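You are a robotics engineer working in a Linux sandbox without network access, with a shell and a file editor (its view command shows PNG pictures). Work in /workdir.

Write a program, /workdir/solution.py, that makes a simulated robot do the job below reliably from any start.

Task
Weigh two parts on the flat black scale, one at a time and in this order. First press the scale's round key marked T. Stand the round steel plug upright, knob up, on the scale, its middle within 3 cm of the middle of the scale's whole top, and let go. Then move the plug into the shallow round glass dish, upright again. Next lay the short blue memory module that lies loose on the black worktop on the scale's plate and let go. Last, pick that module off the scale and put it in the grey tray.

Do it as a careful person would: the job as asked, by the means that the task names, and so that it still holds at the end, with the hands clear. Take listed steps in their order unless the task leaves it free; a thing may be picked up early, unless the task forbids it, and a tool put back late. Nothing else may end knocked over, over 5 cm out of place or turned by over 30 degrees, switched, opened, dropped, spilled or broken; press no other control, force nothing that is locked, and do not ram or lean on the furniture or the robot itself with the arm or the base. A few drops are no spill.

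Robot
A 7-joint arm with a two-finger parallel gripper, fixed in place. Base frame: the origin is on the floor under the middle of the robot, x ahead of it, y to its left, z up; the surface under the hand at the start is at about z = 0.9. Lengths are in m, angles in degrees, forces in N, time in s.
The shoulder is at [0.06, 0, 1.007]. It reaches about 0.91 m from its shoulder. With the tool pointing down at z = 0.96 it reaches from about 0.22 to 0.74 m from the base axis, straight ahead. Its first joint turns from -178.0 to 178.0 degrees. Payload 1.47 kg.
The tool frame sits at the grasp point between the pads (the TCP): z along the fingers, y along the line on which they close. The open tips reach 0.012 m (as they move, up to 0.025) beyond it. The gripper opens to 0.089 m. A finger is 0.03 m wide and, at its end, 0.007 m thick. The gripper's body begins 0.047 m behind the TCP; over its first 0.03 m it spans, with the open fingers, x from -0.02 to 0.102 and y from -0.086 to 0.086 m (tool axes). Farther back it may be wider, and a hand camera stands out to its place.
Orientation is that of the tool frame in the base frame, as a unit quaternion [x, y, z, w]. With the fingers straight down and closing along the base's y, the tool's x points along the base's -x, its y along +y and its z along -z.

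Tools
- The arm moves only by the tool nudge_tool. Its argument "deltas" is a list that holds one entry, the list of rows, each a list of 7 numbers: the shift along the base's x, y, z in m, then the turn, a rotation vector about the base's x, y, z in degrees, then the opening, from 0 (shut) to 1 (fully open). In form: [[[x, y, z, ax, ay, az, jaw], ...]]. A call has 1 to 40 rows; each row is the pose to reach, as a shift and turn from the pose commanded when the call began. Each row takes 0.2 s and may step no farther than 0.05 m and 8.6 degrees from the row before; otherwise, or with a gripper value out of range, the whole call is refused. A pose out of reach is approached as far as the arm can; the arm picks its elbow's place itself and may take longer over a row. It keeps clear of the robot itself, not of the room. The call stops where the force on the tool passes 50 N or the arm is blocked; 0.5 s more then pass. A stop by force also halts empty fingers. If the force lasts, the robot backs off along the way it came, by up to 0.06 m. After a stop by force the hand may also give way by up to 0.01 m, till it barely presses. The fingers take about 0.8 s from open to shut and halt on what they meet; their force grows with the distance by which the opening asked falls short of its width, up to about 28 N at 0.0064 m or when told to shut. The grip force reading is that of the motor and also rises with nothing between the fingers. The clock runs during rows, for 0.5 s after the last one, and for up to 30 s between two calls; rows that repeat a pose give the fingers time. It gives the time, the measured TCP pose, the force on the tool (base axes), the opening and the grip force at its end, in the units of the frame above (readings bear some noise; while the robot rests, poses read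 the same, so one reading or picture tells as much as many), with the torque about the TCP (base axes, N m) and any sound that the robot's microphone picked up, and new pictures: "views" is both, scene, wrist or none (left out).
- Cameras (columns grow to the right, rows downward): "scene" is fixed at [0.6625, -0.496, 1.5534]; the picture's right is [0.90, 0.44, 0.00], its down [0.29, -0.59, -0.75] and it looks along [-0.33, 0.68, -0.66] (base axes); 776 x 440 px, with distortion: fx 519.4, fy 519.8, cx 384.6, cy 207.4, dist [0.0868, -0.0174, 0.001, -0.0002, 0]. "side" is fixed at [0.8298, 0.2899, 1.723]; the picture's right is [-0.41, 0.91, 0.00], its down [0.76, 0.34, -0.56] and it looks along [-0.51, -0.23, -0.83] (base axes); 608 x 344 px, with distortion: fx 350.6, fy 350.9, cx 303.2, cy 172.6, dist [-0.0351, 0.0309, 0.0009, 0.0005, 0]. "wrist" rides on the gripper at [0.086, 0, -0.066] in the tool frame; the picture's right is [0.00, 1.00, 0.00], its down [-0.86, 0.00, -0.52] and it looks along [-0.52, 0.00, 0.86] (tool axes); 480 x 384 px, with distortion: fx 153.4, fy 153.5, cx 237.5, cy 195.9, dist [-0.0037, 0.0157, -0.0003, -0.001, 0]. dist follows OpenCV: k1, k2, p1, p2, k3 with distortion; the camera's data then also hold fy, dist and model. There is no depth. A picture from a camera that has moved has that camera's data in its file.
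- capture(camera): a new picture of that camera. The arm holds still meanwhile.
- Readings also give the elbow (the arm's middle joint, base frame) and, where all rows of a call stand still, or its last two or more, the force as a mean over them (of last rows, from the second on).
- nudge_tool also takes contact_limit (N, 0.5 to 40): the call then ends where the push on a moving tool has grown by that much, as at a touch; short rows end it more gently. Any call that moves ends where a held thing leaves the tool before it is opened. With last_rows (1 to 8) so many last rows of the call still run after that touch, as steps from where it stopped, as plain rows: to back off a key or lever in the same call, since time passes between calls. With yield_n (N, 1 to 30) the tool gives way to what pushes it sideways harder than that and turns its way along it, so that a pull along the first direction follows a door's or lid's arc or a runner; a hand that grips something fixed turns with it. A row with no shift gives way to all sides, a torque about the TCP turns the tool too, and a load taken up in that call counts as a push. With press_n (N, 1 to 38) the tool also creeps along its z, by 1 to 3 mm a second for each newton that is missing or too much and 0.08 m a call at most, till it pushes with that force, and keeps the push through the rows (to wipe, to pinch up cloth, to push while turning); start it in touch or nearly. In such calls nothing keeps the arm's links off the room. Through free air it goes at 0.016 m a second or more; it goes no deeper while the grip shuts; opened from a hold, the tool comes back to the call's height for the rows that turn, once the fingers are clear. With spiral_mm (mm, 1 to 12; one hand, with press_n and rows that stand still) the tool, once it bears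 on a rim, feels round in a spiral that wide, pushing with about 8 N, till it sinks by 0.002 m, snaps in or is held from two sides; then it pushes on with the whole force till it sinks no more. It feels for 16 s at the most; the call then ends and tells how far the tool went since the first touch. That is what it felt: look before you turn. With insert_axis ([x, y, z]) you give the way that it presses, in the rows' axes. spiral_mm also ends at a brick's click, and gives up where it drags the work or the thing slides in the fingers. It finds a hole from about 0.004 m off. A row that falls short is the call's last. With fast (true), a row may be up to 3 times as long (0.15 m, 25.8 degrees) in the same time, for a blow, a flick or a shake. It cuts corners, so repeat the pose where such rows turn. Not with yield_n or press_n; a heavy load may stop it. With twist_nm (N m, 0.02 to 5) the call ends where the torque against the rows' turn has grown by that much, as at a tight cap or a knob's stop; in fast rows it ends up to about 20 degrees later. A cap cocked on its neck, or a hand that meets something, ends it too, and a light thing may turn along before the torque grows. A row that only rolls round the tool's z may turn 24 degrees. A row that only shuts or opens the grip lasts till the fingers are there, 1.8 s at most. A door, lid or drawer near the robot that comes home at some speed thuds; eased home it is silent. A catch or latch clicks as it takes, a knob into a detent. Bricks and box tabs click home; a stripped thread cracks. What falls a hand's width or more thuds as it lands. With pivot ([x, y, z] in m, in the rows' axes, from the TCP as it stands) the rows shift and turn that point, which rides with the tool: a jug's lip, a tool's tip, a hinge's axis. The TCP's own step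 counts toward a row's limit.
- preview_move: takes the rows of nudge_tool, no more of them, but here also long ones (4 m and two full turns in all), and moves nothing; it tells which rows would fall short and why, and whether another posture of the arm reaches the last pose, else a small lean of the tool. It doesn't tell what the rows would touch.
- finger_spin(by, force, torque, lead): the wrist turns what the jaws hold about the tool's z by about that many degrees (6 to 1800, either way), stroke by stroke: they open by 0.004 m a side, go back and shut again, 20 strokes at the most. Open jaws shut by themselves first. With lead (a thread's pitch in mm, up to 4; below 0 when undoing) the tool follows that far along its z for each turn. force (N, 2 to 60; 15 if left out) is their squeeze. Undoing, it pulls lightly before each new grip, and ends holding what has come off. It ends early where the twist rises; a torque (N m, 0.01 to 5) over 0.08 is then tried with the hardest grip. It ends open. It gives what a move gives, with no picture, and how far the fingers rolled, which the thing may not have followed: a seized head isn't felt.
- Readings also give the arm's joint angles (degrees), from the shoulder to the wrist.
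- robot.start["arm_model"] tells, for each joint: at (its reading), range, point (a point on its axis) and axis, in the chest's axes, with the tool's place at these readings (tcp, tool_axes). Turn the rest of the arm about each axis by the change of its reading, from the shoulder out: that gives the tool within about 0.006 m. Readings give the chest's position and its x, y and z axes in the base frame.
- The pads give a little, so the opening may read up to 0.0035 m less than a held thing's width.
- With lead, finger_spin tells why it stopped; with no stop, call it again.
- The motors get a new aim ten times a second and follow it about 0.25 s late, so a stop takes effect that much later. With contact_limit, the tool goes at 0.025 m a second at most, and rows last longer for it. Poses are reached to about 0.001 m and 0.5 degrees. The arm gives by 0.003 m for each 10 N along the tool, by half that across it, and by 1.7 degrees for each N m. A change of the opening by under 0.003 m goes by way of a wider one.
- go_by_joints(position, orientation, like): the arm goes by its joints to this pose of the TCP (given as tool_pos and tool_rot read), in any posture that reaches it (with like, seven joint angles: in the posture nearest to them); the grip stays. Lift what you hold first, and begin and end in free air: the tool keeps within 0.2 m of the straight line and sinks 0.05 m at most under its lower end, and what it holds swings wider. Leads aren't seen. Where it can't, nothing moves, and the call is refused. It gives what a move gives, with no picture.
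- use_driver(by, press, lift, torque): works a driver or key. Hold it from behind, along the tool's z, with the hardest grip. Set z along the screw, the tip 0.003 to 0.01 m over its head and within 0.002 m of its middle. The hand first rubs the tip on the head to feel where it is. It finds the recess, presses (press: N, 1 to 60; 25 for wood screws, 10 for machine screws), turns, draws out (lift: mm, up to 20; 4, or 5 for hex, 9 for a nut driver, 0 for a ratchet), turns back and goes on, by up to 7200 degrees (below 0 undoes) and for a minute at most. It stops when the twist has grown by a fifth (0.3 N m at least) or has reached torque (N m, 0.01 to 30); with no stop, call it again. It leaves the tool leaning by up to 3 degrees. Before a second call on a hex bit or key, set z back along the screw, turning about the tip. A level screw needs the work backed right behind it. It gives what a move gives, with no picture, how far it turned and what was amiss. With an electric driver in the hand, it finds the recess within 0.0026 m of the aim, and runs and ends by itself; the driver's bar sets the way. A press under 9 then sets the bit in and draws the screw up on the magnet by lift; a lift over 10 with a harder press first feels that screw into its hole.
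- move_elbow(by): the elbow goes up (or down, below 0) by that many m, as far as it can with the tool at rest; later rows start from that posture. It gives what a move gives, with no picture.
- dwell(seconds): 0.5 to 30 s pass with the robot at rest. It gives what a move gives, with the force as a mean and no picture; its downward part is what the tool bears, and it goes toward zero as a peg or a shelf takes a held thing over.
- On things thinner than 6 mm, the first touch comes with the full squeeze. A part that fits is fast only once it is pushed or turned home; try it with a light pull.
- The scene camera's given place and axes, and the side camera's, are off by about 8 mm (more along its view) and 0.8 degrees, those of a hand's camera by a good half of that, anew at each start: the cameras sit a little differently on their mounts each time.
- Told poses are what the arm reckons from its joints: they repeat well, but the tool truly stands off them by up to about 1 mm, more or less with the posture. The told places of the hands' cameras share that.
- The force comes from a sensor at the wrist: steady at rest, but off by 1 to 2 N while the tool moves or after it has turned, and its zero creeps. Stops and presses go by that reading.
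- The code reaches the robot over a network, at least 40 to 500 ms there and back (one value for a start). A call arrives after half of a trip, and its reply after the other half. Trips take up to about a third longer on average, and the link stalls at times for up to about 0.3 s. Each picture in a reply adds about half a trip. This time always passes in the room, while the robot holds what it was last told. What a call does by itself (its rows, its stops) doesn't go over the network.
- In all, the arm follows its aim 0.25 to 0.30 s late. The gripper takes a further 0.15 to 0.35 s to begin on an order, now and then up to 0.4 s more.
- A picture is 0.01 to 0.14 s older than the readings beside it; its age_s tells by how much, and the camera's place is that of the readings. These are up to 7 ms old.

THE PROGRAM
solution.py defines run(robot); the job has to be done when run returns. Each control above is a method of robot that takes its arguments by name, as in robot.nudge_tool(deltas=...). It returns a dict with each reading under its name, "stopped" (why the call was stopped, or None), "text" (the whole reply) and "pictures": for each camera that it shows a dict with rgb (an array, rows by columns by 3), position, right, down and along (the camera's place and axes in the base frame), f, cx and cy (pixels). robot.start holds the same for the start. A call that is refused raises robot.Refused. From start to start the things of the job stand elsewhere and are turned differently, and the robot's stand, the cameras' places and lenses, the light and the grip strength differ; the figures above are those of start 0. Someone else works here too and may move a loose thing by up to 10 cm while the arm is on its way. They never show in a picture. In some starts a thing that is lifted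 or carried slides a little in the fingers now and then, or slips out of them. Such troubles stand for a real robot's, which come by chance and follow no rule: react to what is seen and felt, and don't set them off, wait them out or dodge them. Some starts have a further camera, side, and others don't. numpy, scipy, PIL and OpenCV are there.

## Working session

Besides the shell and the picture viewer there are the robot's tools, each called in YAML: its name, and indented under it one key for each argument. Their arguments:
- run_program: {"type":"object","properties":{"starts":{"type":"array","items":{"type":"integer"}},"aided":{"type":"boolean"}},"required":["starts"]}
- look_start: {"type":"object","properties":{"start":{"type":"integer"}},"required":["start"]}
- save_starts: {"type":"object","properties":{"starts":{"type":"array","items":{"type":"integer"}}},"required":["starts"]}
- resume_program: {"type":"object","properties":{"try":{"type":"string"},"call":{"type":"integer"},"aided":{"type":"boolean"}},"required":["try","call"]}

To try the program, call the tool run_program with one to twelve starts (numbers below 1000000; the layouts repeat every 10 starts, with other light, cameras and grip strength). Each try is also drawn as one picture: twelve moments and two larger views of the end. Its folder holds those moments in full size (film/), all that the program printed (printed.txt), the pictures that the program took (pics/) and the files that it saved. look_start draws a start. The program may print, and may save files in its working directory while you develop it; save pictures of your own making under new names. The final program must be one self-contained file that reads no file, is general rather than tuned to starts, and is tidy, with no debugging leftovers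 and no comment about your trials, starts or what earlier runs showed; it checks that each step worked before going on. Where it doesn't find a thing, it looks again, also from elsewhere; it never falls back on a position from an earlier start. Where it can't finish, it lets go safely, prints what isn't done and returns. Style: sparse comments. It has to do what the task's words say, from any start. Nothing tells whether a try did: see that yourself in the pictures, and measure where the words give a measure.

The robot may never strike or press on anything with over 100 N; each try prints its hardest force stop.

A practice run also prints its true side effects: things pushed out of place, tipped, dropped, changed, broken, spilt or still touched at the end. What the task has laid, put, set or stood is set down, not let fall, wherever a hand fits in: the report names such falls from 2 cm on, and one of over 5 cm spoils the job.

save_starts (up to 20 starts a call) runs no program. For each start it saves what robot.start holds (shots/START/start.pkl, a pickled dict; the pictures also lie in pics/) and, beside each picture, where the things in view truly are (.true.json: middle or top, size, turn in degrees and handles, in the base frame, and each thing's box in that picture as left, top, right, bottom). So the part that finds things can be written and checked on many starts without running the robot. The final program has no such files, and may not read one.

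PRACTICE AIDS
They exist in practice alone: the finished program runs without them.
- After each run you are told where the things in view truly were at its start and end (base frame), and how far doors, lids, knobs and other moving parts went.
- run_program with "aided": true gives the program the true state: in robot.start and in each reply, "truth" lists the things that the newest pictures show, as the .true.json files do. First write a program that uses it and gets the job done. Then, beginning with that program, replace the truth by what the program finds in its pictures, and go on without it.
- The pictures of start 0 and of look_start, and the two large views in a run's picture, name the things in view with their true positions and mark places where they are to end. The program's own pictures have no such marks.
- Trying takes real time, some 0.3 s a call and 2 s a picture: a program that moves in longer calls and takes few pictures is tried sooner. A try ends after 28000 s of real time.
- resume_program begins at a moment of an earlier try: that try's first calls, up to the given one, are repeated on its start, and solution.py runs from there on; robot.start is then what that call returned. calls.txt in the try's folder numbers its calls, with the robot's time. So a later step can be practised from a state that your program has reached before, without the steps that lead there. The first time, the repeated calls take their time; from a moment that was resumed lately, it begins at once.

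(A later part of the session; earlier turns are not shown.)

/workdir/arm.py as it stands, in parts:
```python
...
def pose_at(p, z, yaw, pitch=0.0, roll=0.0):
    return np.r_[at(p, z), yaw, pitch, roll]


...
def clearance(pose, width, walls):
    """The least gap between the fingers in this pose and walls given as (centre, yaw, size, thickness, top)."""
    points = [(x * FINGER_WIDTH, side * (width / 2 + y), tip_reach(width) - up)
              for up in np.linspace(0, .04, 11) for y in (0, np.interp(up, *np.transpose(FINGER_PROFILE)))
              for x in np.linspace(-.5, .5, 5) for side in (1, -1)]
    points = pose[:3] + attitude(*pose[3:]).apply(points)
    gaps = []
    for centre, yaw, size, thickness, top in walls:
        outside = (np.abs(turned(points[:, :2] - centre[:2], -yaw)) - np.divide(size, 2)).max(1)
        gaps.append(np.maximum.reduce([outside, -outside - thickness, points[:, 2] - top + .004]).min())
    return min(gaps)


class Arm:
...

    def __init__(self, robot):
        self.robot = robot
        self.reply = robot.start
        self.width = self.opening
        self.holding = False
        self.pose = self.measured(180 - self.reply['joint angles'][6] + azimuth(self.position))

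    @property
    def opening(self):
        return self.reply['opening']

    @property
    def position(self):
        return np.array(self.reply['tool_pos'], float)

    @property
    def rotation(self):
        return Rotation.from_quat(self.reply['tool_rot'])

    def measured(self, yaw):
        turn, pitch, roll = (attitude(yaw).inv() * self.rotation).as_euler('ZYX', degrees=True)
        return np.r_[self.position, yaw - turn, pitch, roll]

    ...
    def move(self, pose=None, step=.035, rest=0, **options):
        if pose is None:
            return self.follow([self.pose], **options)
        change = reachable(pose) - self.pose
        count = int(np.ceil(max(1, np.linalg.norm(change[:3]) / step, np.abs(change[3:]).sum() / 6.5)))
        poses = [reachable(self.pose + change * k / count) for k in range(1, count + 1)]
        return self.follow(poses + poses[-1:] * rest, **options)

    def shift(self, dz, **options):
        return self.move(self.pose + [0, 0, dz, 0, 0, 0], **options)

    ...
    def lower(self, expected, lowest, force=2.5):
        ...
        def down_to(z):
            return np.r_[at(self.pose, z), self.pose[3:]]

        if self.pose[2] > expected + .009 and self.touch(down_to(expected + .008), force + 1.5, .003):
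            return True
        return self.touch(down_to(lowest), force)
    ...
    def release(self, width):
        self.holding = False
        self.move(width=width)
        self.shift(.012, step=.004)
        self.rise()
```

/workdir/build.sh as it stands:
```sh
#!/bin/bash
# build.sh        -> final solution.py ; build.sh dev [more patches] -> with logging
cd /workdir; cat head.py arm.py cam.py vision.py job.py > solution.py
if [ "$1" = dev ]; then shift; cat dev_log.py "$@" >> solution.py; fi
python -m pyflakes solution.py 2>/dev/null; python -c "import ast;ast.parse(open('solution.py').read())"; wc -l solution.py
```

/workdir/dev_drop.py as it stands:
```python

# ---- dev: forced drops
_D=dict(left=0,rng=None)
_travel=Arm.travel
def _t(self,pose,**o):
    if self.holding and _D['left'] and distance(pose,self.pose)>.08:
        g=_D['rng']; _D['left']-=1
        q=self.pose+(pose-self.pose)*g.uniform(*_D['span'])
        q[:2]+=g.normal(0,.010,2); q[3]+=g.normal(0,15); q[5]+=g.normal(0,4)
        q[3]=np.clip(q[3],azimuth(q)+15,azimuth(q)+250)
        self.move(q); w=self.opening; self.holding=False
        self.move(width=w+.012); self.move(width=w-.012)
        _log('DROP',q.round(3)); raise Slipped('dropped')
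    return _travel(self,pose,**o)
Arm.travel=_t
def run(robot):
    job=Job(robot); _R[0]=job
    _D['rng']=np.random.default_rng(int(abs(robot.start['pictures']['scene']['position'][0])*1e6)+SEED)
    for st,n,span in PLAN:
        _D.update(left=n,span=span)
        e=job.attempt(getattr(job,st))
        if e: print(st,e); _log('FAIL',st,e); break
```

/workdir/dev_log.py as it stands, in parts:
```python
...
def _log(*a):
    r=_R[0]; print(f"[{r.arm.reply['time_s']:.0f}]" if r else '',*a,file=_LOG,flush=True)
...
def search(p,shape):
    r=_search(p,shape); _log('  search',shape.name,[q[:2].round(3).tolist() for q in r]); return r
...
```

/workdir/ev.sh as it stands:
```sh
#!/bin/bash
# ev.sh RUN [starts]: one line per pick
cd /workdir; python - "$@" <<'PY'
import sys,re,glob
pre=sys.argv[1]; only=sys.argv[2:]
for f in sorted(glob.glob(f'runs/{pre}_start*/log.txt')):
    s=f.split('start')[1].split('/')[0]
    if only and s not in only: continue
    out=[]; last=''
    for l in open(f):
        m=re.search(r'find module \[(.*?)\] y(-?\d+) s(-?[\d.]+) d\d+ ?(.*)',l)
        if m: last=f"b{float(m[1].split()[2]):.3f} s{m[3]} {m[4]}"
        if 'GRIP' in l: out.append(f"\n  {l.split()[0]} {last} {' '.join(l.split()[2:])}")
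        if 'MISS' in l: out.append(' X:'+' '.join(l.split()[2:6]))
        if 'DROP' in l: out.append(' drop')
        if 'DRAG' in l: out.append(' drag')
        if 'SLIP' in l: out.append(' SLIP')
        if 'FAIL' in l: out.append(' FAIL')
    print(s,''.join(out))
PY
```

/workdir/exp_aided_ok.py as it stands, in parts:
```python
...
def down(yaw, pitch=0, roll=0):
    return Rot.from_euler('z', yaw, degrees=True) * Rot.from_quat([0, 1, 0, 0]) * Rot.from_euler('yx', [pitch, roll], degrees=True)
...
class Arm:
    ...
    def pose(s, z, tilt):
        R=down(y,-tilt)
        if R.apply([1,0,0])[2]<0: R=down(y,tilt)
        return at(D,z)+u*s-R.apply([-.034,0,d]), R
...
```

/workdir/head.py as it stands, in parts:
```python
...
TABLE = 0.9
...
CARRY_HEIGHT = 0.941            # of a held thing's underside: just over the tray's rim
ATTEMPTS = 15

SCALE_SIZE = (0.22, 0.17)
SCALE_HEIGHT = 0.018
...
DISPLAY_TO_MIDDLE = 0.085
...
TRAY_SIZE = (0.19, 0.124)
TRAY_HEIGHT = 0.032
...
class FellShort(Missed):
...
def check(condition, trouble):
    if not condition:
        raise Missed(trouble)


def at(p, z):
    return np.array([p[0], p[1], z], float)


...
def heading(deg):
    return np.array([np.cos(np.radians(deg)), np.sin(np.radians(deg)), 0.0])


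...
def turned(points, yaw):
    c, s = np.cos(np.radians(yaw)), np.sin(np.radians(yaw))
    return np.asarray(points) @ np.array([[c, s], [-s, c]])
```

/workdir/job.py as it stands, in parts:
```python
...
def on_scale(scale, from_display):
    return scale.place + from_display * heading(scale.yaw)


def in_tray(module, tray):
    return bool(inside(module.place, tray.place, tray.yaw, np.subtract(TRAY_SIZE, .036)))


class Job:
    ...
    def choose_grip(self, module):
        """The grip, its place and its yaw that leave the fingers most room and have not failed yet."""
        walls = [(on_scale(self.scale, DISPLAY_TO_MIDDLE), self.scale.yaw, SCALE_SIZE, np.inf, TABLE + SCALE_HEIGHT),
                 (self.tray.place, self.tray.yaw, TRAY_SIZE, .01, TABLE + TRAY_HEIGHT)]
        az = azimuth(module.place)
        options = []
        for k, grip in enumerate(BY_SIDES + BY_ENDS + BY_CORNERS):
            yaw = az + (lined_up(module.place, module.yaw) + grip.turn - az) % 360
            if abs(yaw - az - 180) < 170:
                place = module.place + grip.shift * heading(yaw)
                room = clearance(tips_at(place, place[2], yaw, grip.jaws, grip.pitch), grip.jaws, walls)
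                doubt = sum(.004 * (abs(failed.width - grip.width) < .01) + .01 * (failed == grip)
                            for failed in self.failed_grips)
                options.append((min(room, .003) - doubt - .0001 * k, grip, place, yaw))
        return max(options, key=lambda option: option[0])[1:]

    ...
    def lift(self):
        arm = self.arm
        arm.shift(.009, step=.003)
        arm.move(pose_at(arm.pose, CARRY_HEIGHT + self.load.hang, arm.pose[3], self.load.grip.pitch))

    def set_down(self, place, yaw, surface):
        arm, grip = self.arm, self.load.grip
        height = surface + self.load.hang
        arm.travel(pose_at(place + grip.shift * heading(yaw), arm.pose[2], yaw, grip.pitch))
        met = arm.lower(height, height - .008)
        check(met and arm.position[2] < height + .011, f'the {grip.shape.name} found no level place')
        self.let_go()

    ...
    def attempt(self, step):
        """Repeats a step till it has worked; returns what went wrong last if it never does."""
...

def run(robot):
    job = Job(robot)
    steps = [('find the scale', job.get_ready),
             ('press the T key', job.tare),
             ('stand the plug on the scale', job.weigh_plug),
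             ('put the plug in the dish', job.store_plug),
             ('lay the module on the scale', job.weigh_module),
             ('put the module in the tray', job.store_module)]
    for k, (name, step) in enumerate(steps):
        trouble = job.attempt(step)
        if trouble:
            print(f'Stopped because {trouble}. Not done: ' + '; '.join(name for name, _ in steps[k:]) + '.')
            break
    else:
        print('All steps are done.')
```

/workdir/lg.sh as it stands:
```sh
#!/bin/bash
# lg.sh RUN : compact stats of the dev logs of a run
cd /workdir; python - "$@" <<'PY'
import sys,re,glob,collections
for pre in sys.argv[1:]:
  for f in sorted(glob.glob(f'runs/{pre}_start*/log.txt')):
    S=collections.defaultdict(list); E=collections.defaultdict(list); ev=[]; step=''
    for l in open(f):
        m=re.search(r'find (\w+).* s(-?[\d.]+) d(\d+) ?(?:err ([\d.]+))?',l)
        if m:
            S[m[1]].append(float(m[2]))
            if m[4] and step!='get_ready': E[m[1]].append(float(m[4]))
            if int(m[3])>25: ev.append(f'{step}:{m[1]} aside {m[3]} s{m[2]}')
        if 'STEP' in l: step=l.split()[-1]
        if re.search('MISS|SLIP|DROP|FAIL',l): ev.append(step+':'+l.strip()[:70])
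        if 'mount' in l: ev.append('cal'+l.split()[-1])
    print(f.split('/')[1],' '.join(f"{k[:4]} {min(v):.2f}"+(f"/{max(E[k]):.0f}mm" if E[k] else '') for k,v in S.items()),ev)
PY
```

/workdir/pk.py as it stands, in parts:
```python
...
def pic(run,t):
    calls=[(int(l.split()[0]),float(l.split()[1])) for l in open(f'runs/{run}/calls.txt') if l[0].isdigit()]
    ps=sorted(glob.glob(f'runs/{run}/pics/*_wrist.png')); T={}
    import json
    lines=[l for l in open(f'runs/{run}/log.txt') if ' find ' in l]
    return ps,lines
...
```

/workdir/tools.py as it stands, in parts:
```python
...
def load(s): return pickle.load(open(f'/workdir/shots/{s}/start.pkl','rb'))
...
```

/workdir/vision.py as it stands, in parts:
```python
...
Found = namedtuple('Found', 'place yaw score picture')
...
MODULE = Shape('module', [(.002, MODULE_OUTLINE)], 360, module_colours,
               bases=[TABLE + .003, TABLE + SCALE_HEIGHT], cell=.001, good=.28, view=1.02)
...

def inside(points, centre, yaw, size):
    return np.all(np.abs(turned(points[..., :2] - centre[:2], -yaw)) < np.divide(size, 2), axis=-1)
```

```bash
cd /workdir
python - <<'E'
import re
a=open('arm.py').read()
a=a.replace('''    """The least gap between the fingers in this pose and walls given as (centre, yaw, size, thickness, top)."""''',
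'''    """The least gap from the fingers to boxes (centre, yaw, size, top, side); side is 1 outside, -1 inside."""''')
a=a.replace('''    for centre, yaw, size, thickness, top in walls:
        outside = (np.abs(turned(points[:, :2] - centre[:2], -yaw)) - np.divide(size, 2)).max(1)
        gaps.append(np.maximum.reduce([outside, -outside - thickness, points[:, 2] - top + .004]).min())
''','''    for centre, yaw, size, top, side in walls:
        gaps.append(np.maximum(side * beyond(points, centre, yaw, size).max(1), points[:, 2] - top + .004).min())
''')
a=a.replace('''        self.holding = False
        self.pose = self.measured(180''','''        self.holding = False
        self.unloaded = 0.0
        self.pose = self.measured(180''')
a=a.replace('''    def measured(self, yaw):''','''    @property
    def burden(self):
        """The weight that the hand has taken up since it last began to feel its way down."""
        return self.unloaded - self.reply['force'][2]

    def measured(self, yaw):''')
a=a.replace('''            return np.r_[at(self.pose, z), self.pose[3:]]

        if self.pose''','''            return np.r_[at(self.pose, z), self.pose[3:]]

        self.unloaded = self.reply['force'][2]
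        if self.pose''')
open('arm.py','w').write(a)

h=open('head.py').read()
h=h.rstrip('\n')+'''


def beyond(points, centre, yaw, size):
    """How far points lie outside a rectangle, along its length and across it."""
    return np.abs(turned(points[..., :2] - centre[:2], -yaw)) - np.divide(size, 2)
'''
h=h.replace("ATTEMPTS = 15\n","SNAG_FORCE = 1.3                # more than either part weighs\nATTEMPTS = 15\n")
open('head.py','w').write(h)

v=open('vision.py').read()
v=v[:v.index('\n\ndef inside(')]
open('vision.py','w').write(v.rstrip('\n')+'\n')

j=open('job.py').read()
j=j.replace('''    return bool(inside(module.place, tray.place, tray.yaw, np.subtract(TRAY_SIZE, .036)))''',
'''    return beyond(module.place, tray.place, tray.yaw, TRAY_SIZE).max() < -.018''')
j=j.replace('''        walls = [(on_scale(self.scale, DISPLAY_TO_MIDDLE), self.scale.yaw, SCALE_SIZE, np.inf, TABLE + SCALE_HEIGHT),
                 (self.tray.place, self.tray.yaw, TRAY_SIZE, .01, TABLE + TRAY_HEIGHT)]
''','''        scale, tray = self.scale, self.tray
        within = beyond(module.place, tray.place, tray.yaw, TRAY_SIZE).max() < 0
        size, side = (np.subtract(TRAY_SIZE, .02), -1) if within else (TRAY_SIZE, 1)
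        walls = [(on_scale(scale, DISPLAY_TO_MIDDLE), scale.yaw, SCALE_SIZE, TABLE + SCALE_HEIGHT, 1),
                 (tray.place, tray.yaw, size, TABLE + TRAY_HEIGHT, side)]
''')
j=j.replace('''        arm.shift(.009, step=.003)
        arm.move(pose_at(arm.pose, CARRY''','''        arm.shift(.009, step=.003)
        if arm.burden > SNAG_FORCE:
            self.draw_out()
        arm.move(pose_at(arm.pose, CARRY''')
j=j.replace('''    def set_down(self, place''','''    def draw_out(self):
        """Frees a module whose end is caught under the scale's overhanging edge."""
        arm, origin = self.arm, self.load.origin
        middle, yaw = on_scale(self.scale, DISPLAY_TO_MIDDLE), self.scale.yaw
        away = heading(yaw + 90 * beyond(origin, middle, yaw, SCALE_SIZE).argmax())
        away *= np.sign(away @ (origin[:3] - middle))
        arm.move(origin, step=.003)
        arm.move(origin + pose_at(.02 * away, .01, 0), step=.003)
        arm.shift(.006, step=.003)
        check(arm.burden < SNAG_FORCE, 'it was caught on something')

    def set_down(self, place''')
open('job.py','w').write(j)
E
cat >> dev_log.py <<'E'

_lift=Job.lift
def _l(self):
    arm=self.arm; sh=arm.shift
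    def s(dz,**o):
        r=sh(dz,**o); _log('    burden',self.load.grip.shape.name,round(arm.burden,2),'base',arm.unloaded); return r
    arm.shift=s
    try: _lift(self)
    finally: del arm.shift
Job.lift=_l
_fs=FellShort.__init__
def _fi(self,*a):
    _log('SHORT',_R[0].arm.position,_R[0].arm.opening); _fs(self,*a)
FellShort.__init__=_fi
E
sed -i "s/if re.search('MISS|SLIP|DROP|FAIL',l)/if re.search('MISS|SLIP|DROP|FAIL|SHORT',l)/" lg.sh
sed -i "s/        if 'SLIP' in l: out.append(' SLIP')/        if 'SLIP' in l: out.append(' SLIP')\n        if 'SHORT' in l: out.append(' SHORT')\n        if 'burden' in l: out.append(' w'+l.split()[3])/" ev.sh
./build.sh dev
```

```text
1045 solution.py
```

run_program:
  starts: [1,2,8,13,16,17]
  aided: true

```text
start 1: the program ran to its end; ended at 420 s after 182 calls; force stops 0; side effects: none; picture: runs/021_start1/film.png
truly, at the start (base frame, m): bench scale tare button middle [0.614, -0.029, 0.919], slid to -0.0 (shut 0.0, open 0.002); plug middle [0.37, 0.174, 0.913], turned 146.0 degrees; bench scale pan top [0.649, 0.084, 0.918], turned -45.0 degrees; glass dish middle [0.209, 0.327, 0.907], turned 162.0 degrees; laptop memory module middle [0.631, 0.339, 0.905], turned 117.0 degrees; laptop tray middle [0.45, 0.293, 0.916], turned 147.0 degrees; laptop memory module middle [0.49, 0.289, 0.905], turned 154.0 degrees; thick silicone tubing middle [0.638, 0.531, 1.087]; memory module middle [0.63, 0.362, 0.902], turned -54.0 degrees; thin PTFE tubing middle [0.717, 0.479, 1.154]; thin PTFE tubing middle [0.607, 0.499, 0.972]; bench scale middle [0.636, 0.071, 0.909], turned -45.0 degrees; memory module middle [0.634, 0.403, 0.901], turned -54.0 degrees; flow cell middle [0.563, 0.524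, 0.943], turned -66.0 degrees; white vent plug middle [0.537, 0.606, 1.034], turned -45.0 degrees; thick silicone tubing middle [0.675, 0.529, 1.056]
truly, at the end (base frame, m): bench scale tare button middle [0.614, -0.029, 0.919], slid to -0.0 (shut 0.0, open 0.002); plug middle [0.203, 0.332, 0.917], turned 171.0 degrees; bench scale pan top [0.649, 0.084, 0.918], turned -45.0 degrees; glass dish middle [0.203, 0.332, 0.907], turned 162.0 degrees; laptop memory module middle [0.41, 0.316, 0.906], turned 147.0 degrees; laptop tray middle [0.45, 0.293, 0.916], turned 147.0 degrees; laptop memory module middle [0.49, 0.289, 0.905], turned 154.0 degrees; memory module middle [0.626, 0.36, 0.902], turned -55.0 degrees; flow cell middle [0.563, 0.524, 0.943], turned -66.0 degrees; memory module middle [0.634, 0.403, 0.901], turned -54.0 degrees; thin PTFE tubing middle [0.607, 0.499, 0.972]; memory module middle [0.458, 0.586, 0.933], turned -71.0 degrees; thick silicone tubing middle [0.638, 0.531, 1.087]; memory module middle [0.467, 0.591, 0.92], turned -71.0 degrees; memory module middle [0.442, 0.597, 0.919], turned -71.0 degrees; white vent plug middle [0.537, 0.606, 1.034], turned -45.0 degrees
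truly, parts that move: bench scale tare button slides from 0 (shut) to 2 (open) mm: -0 at the start, -0 to 1.5 on the way, -0 at the end; white tube clamp turns from 0 (shut) to 60 (open) degrees: -0 at the start, -0 to -0 on the way, -0 at the end; pump power switch turns from -14 (shut) to 14 (open) degrees: 14 at the start, 14 to 14 on the way, 14 at the end; tube clamp catch slides from 0 (shut) to 5 (open) mm: -0 at the start, -0 to -0 on the way, -0 at the end
SLIP [0.524  0.2132 0.9661]
All steps are done.

start 2: the program ran to its end; ended at 293 s after 125 calls; force stops 0; side effects: none; picture: runs/021_start2/film.png
truly, at the start (base frame, m): bench scale tare button middle [0.615, -0.099, 0.919], slid to -0.0 (shut 0.0, open 0.002); plug middle [0.403, 0.038, 0.913], turned -64.0 degrees; bench scale pan top [0.649, 0.013, 0.918], turned -45.0 degrees; glass dish middle [0.352, 0.126, 0.907], turned 137.0 degrees; laptop memory module middle [0.631, 0.268, 0.905], turned 117.0 degrees; laptop tray middle [0.425, 0.241, 0.916], turned -45.0 degrees; laptop memory module middle [0.386, 0.253, 0.905], turned -38.0 degrees; bench scale middle [0.636, 0.0, 0.909], turned -45.0 degrees; memory module middle [0.63, 0.291, 0.902], turned -54.0 degrees; memory module middle [0.634, 0.332, 0.901], turned -54.0 degrees; thick silicone tubing middle [0.638, 0.461, 1.087]
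truly, at the end (base frame, m): bench scale tare button middle [0.615, -0.099, 0.919], slid to -0.0 (shut 0.0, open 0.002); plug middle [0.345, 0.133, 0.917], turned -14.0 degrees; bench scale pan top [0.649, 0.013, 0.918], turned -45.0 degrees; glass dish middle [0.345, 0.133, 0.907], turned 137.0 degrees; laptop memory module middle [0.454, 0.208, 0.906], turned 134.0 degrees; laptop tray middle [0.425, 0.241, 0.916], turned -45.0 degrees; laptop memory module middle [0.386, 0.253, 0.905], turned -38.0 degrees; flow cell middle [0.563, 0.453, 0.943], turned -66.0 degrees; memory module middle [0.626, 0.289, 0.901], turned -54.0 degrees; thin PTFE tubing middle [0.607, 0.428, 0.972]; memory module middle [0.634, 0.332, 0.901], turned -54.0 degrees; memory module middle [0.458, 0.515, 0.933], turned -71.0 degrees; memory module middle [0.467, 0.521, 0.92], turned -71.0 degrees; memory module middle [0.442, 0.527, 0.919], turned -71.0 degrees; memory module middle [0.429, 0.531, 0.919], turned -71.0 degrees; white vent plug middle [0.537, 0.535, 1.034], turned -45.0 degrees
truly, parts that move: bench scale tare button slides from 0 (shut) to 2 (open) mm: -0 at the start, -0 to 1.5 on the way, -0 at the end; white tube clamp turns from 0 (shut) to 60 (open) degrees: -0 at the start, -0 to -0 on the way, -0 at the end; tube clamp catch slides from 0 (shut) to 5 (open) mm: -0 at the start, -0 to -0 on the way, -0 at the end
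All steps are done.

start 8: the program ran to its end; ended at 289 s after 125 calls; force stops 0; side effects: none; picture: runs/021_start8/film.png
truly, at the start (base frame, m): bench scale tare button middle [0.685, -0.1, 0.919], slid to -0.0 (shut 0.0, open 0.002); plug middle [0.485, 0.049, 0.913], turned -34.0 degrees; bench scale pan top [0.72, 0.013, 0.918], turned -45.0 degrees; glass dish middle [0.251, 0.292, 0.907], turned -13.0 degrees; laptop memory module middle [0.702, 0.268, 0.905], turned 117.0 degrees; laptop tray middle [0.523, 0.214, 0.916], turned -40.0 degrees; bench scale middle [0.707, 0.0, 0.909], turned -45.0 degrees
truly, at the end (base frame, m): bench scale tare button middle [0.685, -0.1, 0.919], slid to -0.0 (shut 0.0, open 0.002); plug middle [0.244, 0.297, 0.917], turned 17.0 degrees; bench scale pan top [0.72, 0.013, 0.918], turned -45.0 degrees; glass dish middle [0.244, 0.297, 0.907], turned -13.0 degrees; laptop memory module middle [0.549, 0.189, 0.906], turned 140.0 degrees; laptop tray middle [0.523, 0.214, 0.916], turned -40.0 degrees; laptop memory module middle [0.483, 0.223, 0.905], turned -33.0 degrees; memory module middle [0.697, 0.289, 0.901], turned -54.0 degrees; memory module middle [0.705, 0.332, 0.901], turned -54.0 degrees; thin PTFE tubing middle [0.678, 0.428, 0.972]; flow cell middle [0.634, 0.453, 0.943], turned -67.0 degrees; luer socket middle [0.711, 0.439, 1.048], turned -39.0 degrees; memory module middle [0.529, 0.515, 0.933], turned -71.0 degrees; thick silicone tubing middle [0.709, 0.461, 1.087]; luer collar middle [0.747, 0.429, 1.007], turned -49.0 degrees; memory module middle [0.538, 0.52, 0.92], turned -71.0 degrees
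truly, parts that move: bench scale tare button slides from 0 (shut) to 2 (open) mm: -0 at the start, -0 to 1.5 on the way, -0 at the end; white tube clamp turns from 0 (shut) to 60 (open) degrees: -0 at the start, -0 to -0 on the way, -0 at the end; pump power switch turns from -14 (shut) to 14 (open) degrees: 14 at the start, 14 to 14 on the way, 14 at the end; tube clamp catch slides from 0 (shut) to 5 (open) mm: -0 at the start, -0 to -0 on the way, -0 at the end; run key slides from 0 (shut) to 2 (open) mm: -0 at the start, -0 to -0 on the way, -0 at the end; reverse key slides from 0 (shut) to 2 (open) mm: -0 at the start, -0 to -0 on the way, -0 at the end; zero key slides from 0 (shut) to 2 (open) mm: -0 at the start, -0 to -0 on the way, -0 at the end
All steps are done.

start 13: the program ran to its end; ended at 342 s after 153 calls; force stops 0; side effects: none; picture: runs/021_start13/film.png
truly, at the start (base frame, m): bench scale tare button middle [0.65, -0.064, 0.919], slid to -0.0 (shut 0.0, open 0.002); plug middle [0.501, 0.059, 0.913], turned -129.0 degrees; bench scale pan top [0.684, 0.048, 0.918], turned -45.0 degrees; glass dish middle [0.334, 0.26, 0.907], turned -64.0 degrees; laptop memory module middle [0.666, 0.304, 0.905], turned 117.0 degrees; laptop tray middle [0.516, 0.219, 0.916], turned -45.0 degrees; laptop memory module middle [0.478, 0.231, 0.905], turned -38.0 degrees
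truly, at the end (base frame, m): bench scale tare button middle [0.65, -0.064, 0.919], slid to -0.0 (shut 0.0, open 0.002); plug middle [0.325, 0.269, 0.917], turned -81.0 degrees; bench scale pan top [0.684, 0.048, 0.918], turned -45.0 degrees; glass dish middle [0.325, 0.269, 0.907], turned -66.0 degrees; laptop memory module middle [0.547, 0.187, 0.906], turned 135.0 degrees; laptop tray middle [0.516, 0.219, 0.916], turned -45.0 degrees; laptop memory module middle [0.478, 0.231, 0.905], turned -38.0 degrees; memory module middle [0.662, 0.325, 0.901], turned -54.0 degrees; memory module middle [0.669, 0.368, 0.901], turned -54.0 degrees; thin PTFE tubing middle [0.642, 0.464, 0.972]; flow cell middle [0.598, 0.489, 0.943], turned -66.0 degrees; luer collar middle [0.678, 0.479, 1.056], turned -38.0 degrees; thick silicone tubing middle [0.758, 0.379, 0.969]; bench scale middle [0.672, 0.036, 0.909], turned -45.0 degrees; luer collar middle [0.711, 0.465, 1.007], turned -49.0 degrees; luer socket middle [0.715, 0.466, 1.016], turned -49.0 degrees
truly, parts that move: bench scale tare button slides from 0 (shut) to 2 (open) mm: -0 at the start, -0 to 1.5 on the way, -0 at the end; white tube clamp turns from 0 (shut) to 60 (open) degrees: -0 at the start, -0 to -0 on the way, -0 at the end; tube clamp catch slides from 0 (shut) to 5 (open) mm: -0 at the start, -0 to -0 on the way, -0 at the end; max key slides from 0 (shut) to 2 (open) mm: -0 at the start, -0 to -0 on the way, -0 at the end
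SLIP [0.6285 0.1067 0.9671]
All steps are done.

start 16: the program ran to its end; ended at 271 s after 128 calls; force stops 0; side effects: none; picture: runs/021_start16/film.png
truly, at the start (base frame, m): bench scale tare button middle [0.65, -0.064, 0.919], slid to -0.0 (shut 0.0, open 0.002); plug middle [0.428, 0.079, 0.913], turned 144.0 degrees; bench scale pan top [0.684, 0.048, 0.918], turned -45.0 degrees; glass dish middle [0.291, 0.235, 0.907], turned -8.0 degrees; laptop memory module middle [0.666, 0.304, 0.905], turned 117.0 degrees; laptop tray middle [0.516, 0.219, 0.916], turned -45.0 degrees; bench scale middle [0.672, 0.036, 0.909], turned -45.0 degrees; pump plug middle [0.873, -0.084, 1.07], turned -45.0 degrees
truly, at the end (base frame, m): bench scale tare button middle [0.65, -0.064, 0.919], slid to -0.0 (shut 0.0, open 0.002); plug middle [0.286, 0.239, 0.917], turned 180.0 degrees; bench scale pan top [0.684, 0.048, 0.918], turned -45.0 degrees; glass dish middle [0.286, 0.24, 0.907], turned -9.0 degrees; laptop memory module middle [0.543, 0.191, 0.906], turned 135.0 degrees; laptop tray middle [0.516, 0.219, 0.916], turned -45.0 degrees; laptop memory module middle [0.478, 0.231, 0.905], turned -38.0 degrees; memory module middle [0.662, 0.325, 0.902], turned -54.0 degrees; memory module middle [0.669, 0.368, 0.901], turned -54.0 degrees; thin PTFE tubing middle [0.642, 0.464, 0.972]; flow cell middle [0.598, 0.489, 0.943], turned -66.0 degrees; luer socket middle [0.676, 0.474, 1.048], turned -38.0 degrees; luer collar middle [0.678, 0.479, 1.056], turned -38.0 degrees; thick silicone tubing middle [0.758, 0.379, 0.969]; bench scale middle [0.672, 0.036, 0.909], turned -45.0 degrees; luer collar middle [0.711, 0.465,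 1.007], turned -49.0 degrees
truly, parts that move: bench scale tare button slides from 0 (shut) to 2 (open) mm: -0 at the start, -0 to 1.5 on the way, -0 at the end; white tube clamp turns from 0 (shut) to 60 (open) degrees: -0 at the start, -0 to -0 on the way, -0 at the end; tube clamp catch slides from 0 (shut) to 5 (open) mm: -0 at the start, -0 to -0 on the way, -0 at the end
All steps are done.

start 17: the program ran to its end; ended at 315 s after 125 calls; force stops 0; side effects: none; picture: runs/021_start17/film.png
truly, at the start (base frame, m): bench scale tare button middle [0.614, -0.029, 0.919], slid to -0.0 (shut 0.0, open 0.002); plug middle [0.27, 0.231, 0.913], turned 132.0 degrees; bench scale pan top [0.649, 0.084, 0.918], turned -45.0 degrees; glass dish middle [0.389, 0.401, 0.907], turned 145.0 degrees; laptop memory module middle [0.631, 0.339, 0.905], turned 117.0 degrees; laptop tray middle [0.481, 0.255, 0.916], turned -45.0 degrees; laptop memory module middle [0.442, 0.267, 0.905], turned -38.0 degrees; memory module middle [0.63, 0.362, 0.902], turned -54.0 degrees; flow cell middle [0.563, 0.524, 0.943], turned -66.0 degrees; bench scale middle [0.636, 0.071, 0.909], turned -45.0 degrees; memory module middle [0.634, 0.403, 0.901], turned -54.0 degrees; white vent plug middle [0.537, 0.606, 1.034], turned -45.0 degrees; memory module middle [0.458, 0.586, 0.933], turned -71.0 degrees; luer collar middle [0.631, 0.577, 1.078], turned -100.0 degrees; blue ported cap middle [0.548, 0.607, 0.976], turned -45.0 degrees
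truly, at the end (base frame, m): bench scale tare button middle [0.614, -0.029, 0.919], slid to -0.0 (shut 0.0, open 0.002); plug middle [0.385, 0.407, 0.917], turned 138.0 degrees; bench scale pan top [0.649, 0.084, 0.918], turned -45.0 degrees; glass dish middle [0.385, 0.407, 0.907], turned 145.0 degrees; laptop memory module middle [0.512, 0.224, 0.906], turned 135.0 degrees; laptop tray middle [0.481, 0.255, 0.916], turned -45.0 degrees; laptop memory module middle [0.442, 0.267, 0.905], turned -38.0 degrees; memory module middle [0.625, 0.36, 0.901], turned -54.0 degrees; memory module middle [0.634, 0.403, 0.901], turned -54.0 degrees; thin PTFE tubing middle [0.607, 0.499, 0.972]; flow cell middle [0.563, 0.524, 0.943], turned -66.0 degrees; luer socket middle [0.64, 0.51, 1.048], turned -38.0 degrees; luer collar middle [0.642, 0.515, 1.056], turned -38.0 degrees; thick silicone tubing middle [0.723, 0.414, 0.969]; bench scale middle [0.636, 0.071, 0.909], turned -45.0 degrees; luer collar middle [0.676, 0.5, 1.007], turned -49.0 degrees
truly, parts that move: bench scale tare button slides from 0 (shut) to 2 (open) mm: -0 at the start, -0 to 1.5 on the way, -0 at the end; white tube clamp turns from 0 (shut) to 60 (open) degrees: -0 at the start, -0 to -0 on the way, -0 at the end; pump power switch turns from -14 (shut) to 14 (open) degrees: 14 at the start, 14 to 14 on the way, 14 at the end; right reagent cupboard door turns from 0 (shut) to 108 (open) degrees: 0 at the start, 0 to 0 on the way, 0 at the end; tube clamp catch slides from 0 (shut) to 5 (open) mm: -0 at the start, -0 to -0 on the way, -0 at the end; run key slides from 0 (shut) to 2 (open) mm: -0 at the start, -0 to -0 on the way, -0 at the end
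All steps are done.
```

```bash
cd /workdir; grep -h burden runs/021_start*/log.txt | awk '{print $3,$4,$6}' | sort | tr '\n' ';'; echo; ./lg.sh 021; ./ev.sh 021 1 13; sed -n '/STEP store_module/,$p' runs/021_start1/log.txt | cut -c1-160
```

```text
module -0.1 -0.5;module -0.2 -0.2;module -0.3 -0.4;module -0.4 -0.6;module -0.5 -1.0;module 0.0 -0.2;module 0.1 -0.4;module 0.1 0.0;module 0.2 0.0;module 0.2 0.1;module 0.2 0.1;module 0.2 0.4;module 0.3 0.2;module 0.4 0.2;module 0.4 0.3;plug 0.1 -0.4;plug 0.3 -0.2;plug 0.3 -0.4;plug 0.4 -0.1;plug 0.5 0.1;plug 0.7 0.2;plug 0.8 -0.1;plug 0.8 -0.1;plug 0.8 0.2;plug 1.0 0.3;plug 1.0 0.5;plug 1.2 0.4;
021_start1 scal 0.53/2mm disp 0.68 plug 0.65/3mm dish 0.65/2mm tray 0.59/4mm modu 0.47/1mm ['cal0.1', 'weigh_plug:plug aside 44 s0.79', 'store_module:[289] SLIP [0.524  0.2132 0.9661] 0.0179', 'store_module:module aside 32 s0.54']
021_start13 scal 0.63/1mm disp 0.81 plug 0.59/2mm dish 0.45/2mm tray 0.49/4mm modu 0.45/1mm ['cal0.19', 'store_module:[274] SLIP [0.6285 0.1067 0.9671] 0.018', 'store_module:module aside 26 s0.64']
021_start16 scal 0.47/1mm disp 0.66 plug 0.64/2mm dish 0.55/1mm tray 0.55/4mm modu 0.50/1mm ['cal0.18', 'weigh_plug:plug aside 58 s0.68']
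021_start17 scal 0.60/1mm disp 0.80 plug 0.62/2mm dish 0.62/2mm tray 0.56/3mm modu 0.50/1mm ['cal0.09']
021_start2 scal 0.58/1mm disp 0.75 plug 0.70/1mm dish 0.62/1mm tray 0.50/4mm modu 0.48/1mm ['cal0.08']
021_start8 scal 0.64/1mm disp 0.91 plug 0.63/2mm dish 0.55/2mm tray 0.53/5mm modu 0.49/1mm ['cal0.22']
1  w0.3 w0.7
  [192] b0.902 s0.50 err 1.0 z0.905 t2 sides 0 0 116 w-0.4
  [256] b0.918 s0.66 err 1.0 z0.920 t0 sides 0 0 88 w0.2 SLIP
  [305] b0.902 s0.55 err 0.9 z0.902 t0 sides 0 0 140 w-0.2
  [362] b0.918 s0.65 err 1.0 z0.920 t0 sides 0 0 88 w0.4
13  w0.8 w0.8
  [183] b0.902 s0.51 err 0.7 z0.905 t2 sides 0 0 116 w0.1
  [242] b0.918 s0.61 err 0.6 z0.920 t0 sides 0 0 85 w0.4 SLIP
  [289] b0.918 s0.64 err 0.6 z0.920 t0 sides 0 0 133 w0.0
[243] STEP store_module
[248]   find tray [0.45  0.289 0.9  ] y147 s0.62 d6 err 4.0
[251]   find module [0.65  0.085 0.918] y88 s0.64 d0 err 1.0 z0.920 t0
[256]   find module [0.65  0.085 0.918] y88 s0.66 d0 err 1.0 z0.920 t0
[256]   GRIP sides 0 0 88
[266]     stop stopped in row 19: the force [0.6458, 0.0849, 0.9455, 88.4454, 0.1105, 9.8181] tips [0.9161 0.9238]
[273]     stop stopped in row 11: the force [0.6549, 0.0849, 0.9456, 88.4592, 0.051, -9.816] tips [0.9239 0.9162]
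[278]     stop stopped in row 13: the force [0.6506, 0.085, 0.9419, 88.3795, -0.2442, 0.0776] tips [0.9165 0.9165]
[280]     grasp 0.03
[282]     burden module 0.2 base 0.1
[289] SLIP [0.524  0.2132 0.9661] 0.0179
[296]   find tray [0.453 0.294 0.9  ] y147 s0.63 d6 err 3.2
[298]   find module [0.543 0.187 0.903] y140 s0.54 d32 err 0.9 z0.902 t0
[300]   find module [0.543 0.187 0.903] y140 s0.58 d1 err 1.4 z0.902 t0
[305]   find module [0.543 0.187 0.902] y140 s0.55 d1 err 0.9 z0.902 t0
[305]   GRIP sides 0 0 140
[316]     stop stopped in row 22: the force [0.54, 0.1842, 0.9277, 140.4226, 0.162, 10.0611] tips [0.8982 0.906 ]
[324]     stop stopped in row 11: the force [0.5452, 0.1902, 0.9276, 140.4519, -0.2812, -9.7295] tips [0.9058 0.8982]
[329]     stop stopped in row 13: the force [0.5425, 0.1874, 0.9241, 140.3771, 0.3321, -0.2457] tips [0.8988 0.8986]
[331]     grasp 0.03
[332]     burden module -0.2 base -0.2
[343]     stop stopped in row 20: the force [0.6496, 0.084, 0.9429, 88.2992, -0.1595, -0.1643] tips [0.9171 0.917 ]
[354]   find tray [0.45  0.289 0.9  ] y147 s0.63 d6 err 4.0
[357]   find module [0.65  0.084 0.918] y88 s0.63 d1 err 1.0 z0.920 t0
[362]   find module [0.65  0.084 0.918] y88 s0.65 d0 err 1.0 z0.920 t0
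[362]   GRIP sides 0 0 88
[372]     stop stopped in row 18: the force [0.645, 0.0839, 0.9458, 87.4992, -0.2236, 10.2153] tips [0.9162 0.9242]
[379]     stop stopped in row 11: the force [0.6551, 0.0836, 0.9456, 87.3158, -0.0096, -9.9783] tips [0.924  0.9162]
[385]     stop stopped in row 16: the force [0.6496, 0.0838, 0.9421, 88.0554, 0.2444, -0.0769] tips [0.9167 0.9167]
[387]     grasp 0.03
[389]     burden module 0.4 base 0.2
[399]   find tray [0.446 0.292 0.9  ] y147 s0.59 d5 err 4.1
[410]     stop stopped in row 19: the force [0.4108, 0.3151, 0.9288, 146.7552, 0.0, 0.0] tips [0.903 0.903]
[417]   find module [0.41  0.316 0.903] y147 s0.47 d1 err 0.4 z0.906 t0
[419]   find tray [0.453 0.294 0.9  ] y147 s0.64 d7 err 3.2
```

```bash
cd /workdir; python - <<'E'
j=open('job.py').read()
j=j.replace('''        arm.shift(.009, step=.003)
        if arm.burden > SNAG_FORCE:
''','''        arm.shift(.009, step=.003, rest=3)
        if self.load.grip.shape is MODULE and arm.burden > SNAG_FORCE:
''')
j=j.replace("        arm.shift(.006, step=.003)\n","        arm.shift(.006, step=.003, rest=3)\n")
open('job.py','w').write(j)
h=open('head.py').read()
h=h.replace("SNAG_FORCE = 1.3                # more than either part weighs\n","SNAG_FORCE = 1.1                # well over the module's weight and the sensor's noise\n")
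open('head.py','w').write(h)
E
cat > mkres.py <<'E'
# mkres.py RUNDIR TIME step... : writes dev_res.py (resume patch) and prints the call number
import sys,re
run,t=sys.argv[1],float(sys.argv[2]); steps=sys.argv[3:]
last={}; mount=None; scale=None
for l in open(f'runs/{run}/log.txt'):
    m=re.match(r'\[(\d+)\]',l)
    if not m: continue
    if 'mount' in l: mount=l[l.index('[',2):l.rindex(']')+1]
    f=re.search(r'find (\w+) \[(.*?)\] y(-?\d+)',l)
    if f and f[1]!='display' and (float(m[1])<=t or f[1]=='module' and 'after' not in last):
        last[f[1]]=[float(x) for x in f[2].split()]
        if f[1]=='module' and float(m[1])>t: last['after']=1
        if f[1]=='scale': scale=(last['scale'],float(f[3]))
last.pop('after',0)
call=max(int(l.split()[0]) for l in open(f'runs/{run}/calls.txt') if l[0].isdigit() and float(l.split()[1])<=t)
open('dev_res.py','w').write(f'''
def run(robot):
    job=Job(robot); _R[0]=job
    job.eyes.mount=np.array({mount})
    job.eyes.last.update({{k:np.array(v) for k,v in {last}.items()}})
    job.scale=Found(np.array({scale[0]}),{scale[1]},1,None)
    job.arm.release(.038)
    for st in {steps}:
        e=job.attempt(getattr(job,st)); print(st,e)
        if e: break
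''')
print(call,last)
E
python mkres.py 018_start10 456 weigh_module; ./build.sh dev dev_res.py
```

```text
226 {'scale': [0.541, -0.096, 0.9], 'tray': [0.475, 0.165, 0.9], 'module': [0.522, 0.041, 0.903]}
1055 solution.py
```

resume_program:
  try: "018_start10"
  call: 226
  aided: true

```text
start 10: the program ran to its end; ended at 520 s after 34 calls; force stops 0; side effects: none; picture: runs/022_start10/film.png
truly, at the start (base frame, m): bench scale tare button middle [0.579, -0.135, 0.919], slid to -0.0 (shut 0.0, open 0.002); plug middle [0.38, 0.026, 0.913], turned -108.0 degrees; bench scale pan top [0.614, -0.022, 0.918], turned -45.0 degrees; glass dish middle [0.362, 0.291, 0.907], turned 13.0 degrees; laptop memory module middle [0.596, 0.233, 0.905], turned 117.0 degrees; laptop tray middle [0.476, 0.162, 0.916], turned 146.0 degrees; bench scale middle [0.601, -0.035, 0.909], turned -45.0 degrees; pump plug middle [0.802, -0.155, 1.07], turned -45.0 degrees; laptop memory module middle [0.516, 0.158, 0.905], turned 153.0 degrees
truly, at the end (base frame, m): bench scale tare button middle [0.58, -0.136, 0.919], slid to -0.0 (shut 0.0, open 0.002); plug middle [0.38, 0.026, 0.913], turned -108.0 degrees; bench scale pan top [0.616, -0.024, 0.918], turned -45.0 degrees; glass dish middle [0.362, 0.291, 0.907], turned 13.0 degrees; laptop memory module middle [0.614, -0.021, 0.92], turned 78.0 degrees; laptop tray middle [0.459, 0.177, 0.916], turned 143.0 degrees; bench scale middle [0.603, -0.036, 0.909], turned -45.0 degrees; pump plug middle [0.802, -0.155, 1.07], turned -45.0 degrees; laptop memory module middle [0.5, 0.171, 0.905], turned 150.0 degrees; memory module middle [0.591, 0.255, 0.902], turned -54.0 degrees;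 pump cord middle [0.813, 0.146, 0.918]; memory module middle [0.598, 0.297, 0.901], turned -54.0 degrees; thick silicone tubing middle [0.688, 0.308, 0.969]; thick silicone tubing middle [0.761, 0.295, 1.023]; luer collar middle [0.744, 0.325, 1.092], turned -40.0 degrees; white tube clamp middle [0.719, 0.339, 0.988], turned to -0.0 degrees (shut 0.0, open 60.0)
truly, parts that move: bench scale tare button slides from 0 (shut) to 2 (open) mm: -0 at the start, -0 to -0 on the way, -0 at the end; white tube clamp turns from 0 (shut) to 60 (open) degrees: -0 at the start, -0 to -0 on the way, -0 at the end; pump rotor turns from 0 (shut) to 360 (open) degrees: -0 at the start, -0 to -0 on the way, -0 at the end; tube clamp catch slides from 0 (shut) to 5 (open) mm: -0 at the start, -0 to -0 on the way, -0 at the end; run key slides from 0 (shut) to 2 (open) mm: -0 at the start, -0 to -0 on the way, -0 at the end
weigh_module None
```

```bash
cd /workdir; cut -c1-160 runs/022_start10/log.txt
```

```text
[457] STEP weigh_module
[460]   find scale [ 0.541 -0.095  0.9  ] y45 s0.59 d1 err 0.8
[464]   find tray [0.475 0.165 0.9  ] y147 s0.63 d0 err 3.6
[466]   find module [0.523 0.038 0.918] y109 s0.42 d3 err 3.2 z0.919 t31
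[470]   find module [0.52  0.038 0.902] y293 s0.32 d3 err 4.7 z0.919 t31
[470]   GRIP sides 0 0.014 113
[480]     stop stopped in row 22: the force [0.5112, 0.049, 0.928, 113.0161, -0.1574, 9.7996] tips [0.8986 0.9062]
[486]     stop stopped in row 9: the force  [0.5181, 0.0518, 0.9278, 112.8389, -0.0504, -9.675] tips [0.906  0.8985]
[492]     stop stopped in row 14: the force [0.5148, 0.0505, 0.9245, 113.0017, 0.1897, -0.2866] tips [0.8992 0.899 ]
[493]     grasp 0.0295
[496]     burden module 2.1 base 0.2
[501]     burden module 0.4 base 0.2
[509]     stop stopped in row 13: the force [0.6169, -0.0073, 0.9472, 77.9099, -0.072, -0.0891] tips [0.9214 0.9213]
[518]   find module [ 0.614 -0.02   0.918] y78 s0.64 d13 err 0.8 z0.920 t0
[520]   find scale [ 0.542 -0.096  0.9  ] y45 s0.60 d1 err 1.6
```

```bash
cd /workdir; cat > dev_args.py <<'E'

SEED=5
PLAN=[('get_ready',0,0),('weigh_module',1,(.15,.65)),('store_module',1,(.3,.7))]
E
./build.sh dev dev_args.py dev_drop.py
```

```text
1070 solution.py
```

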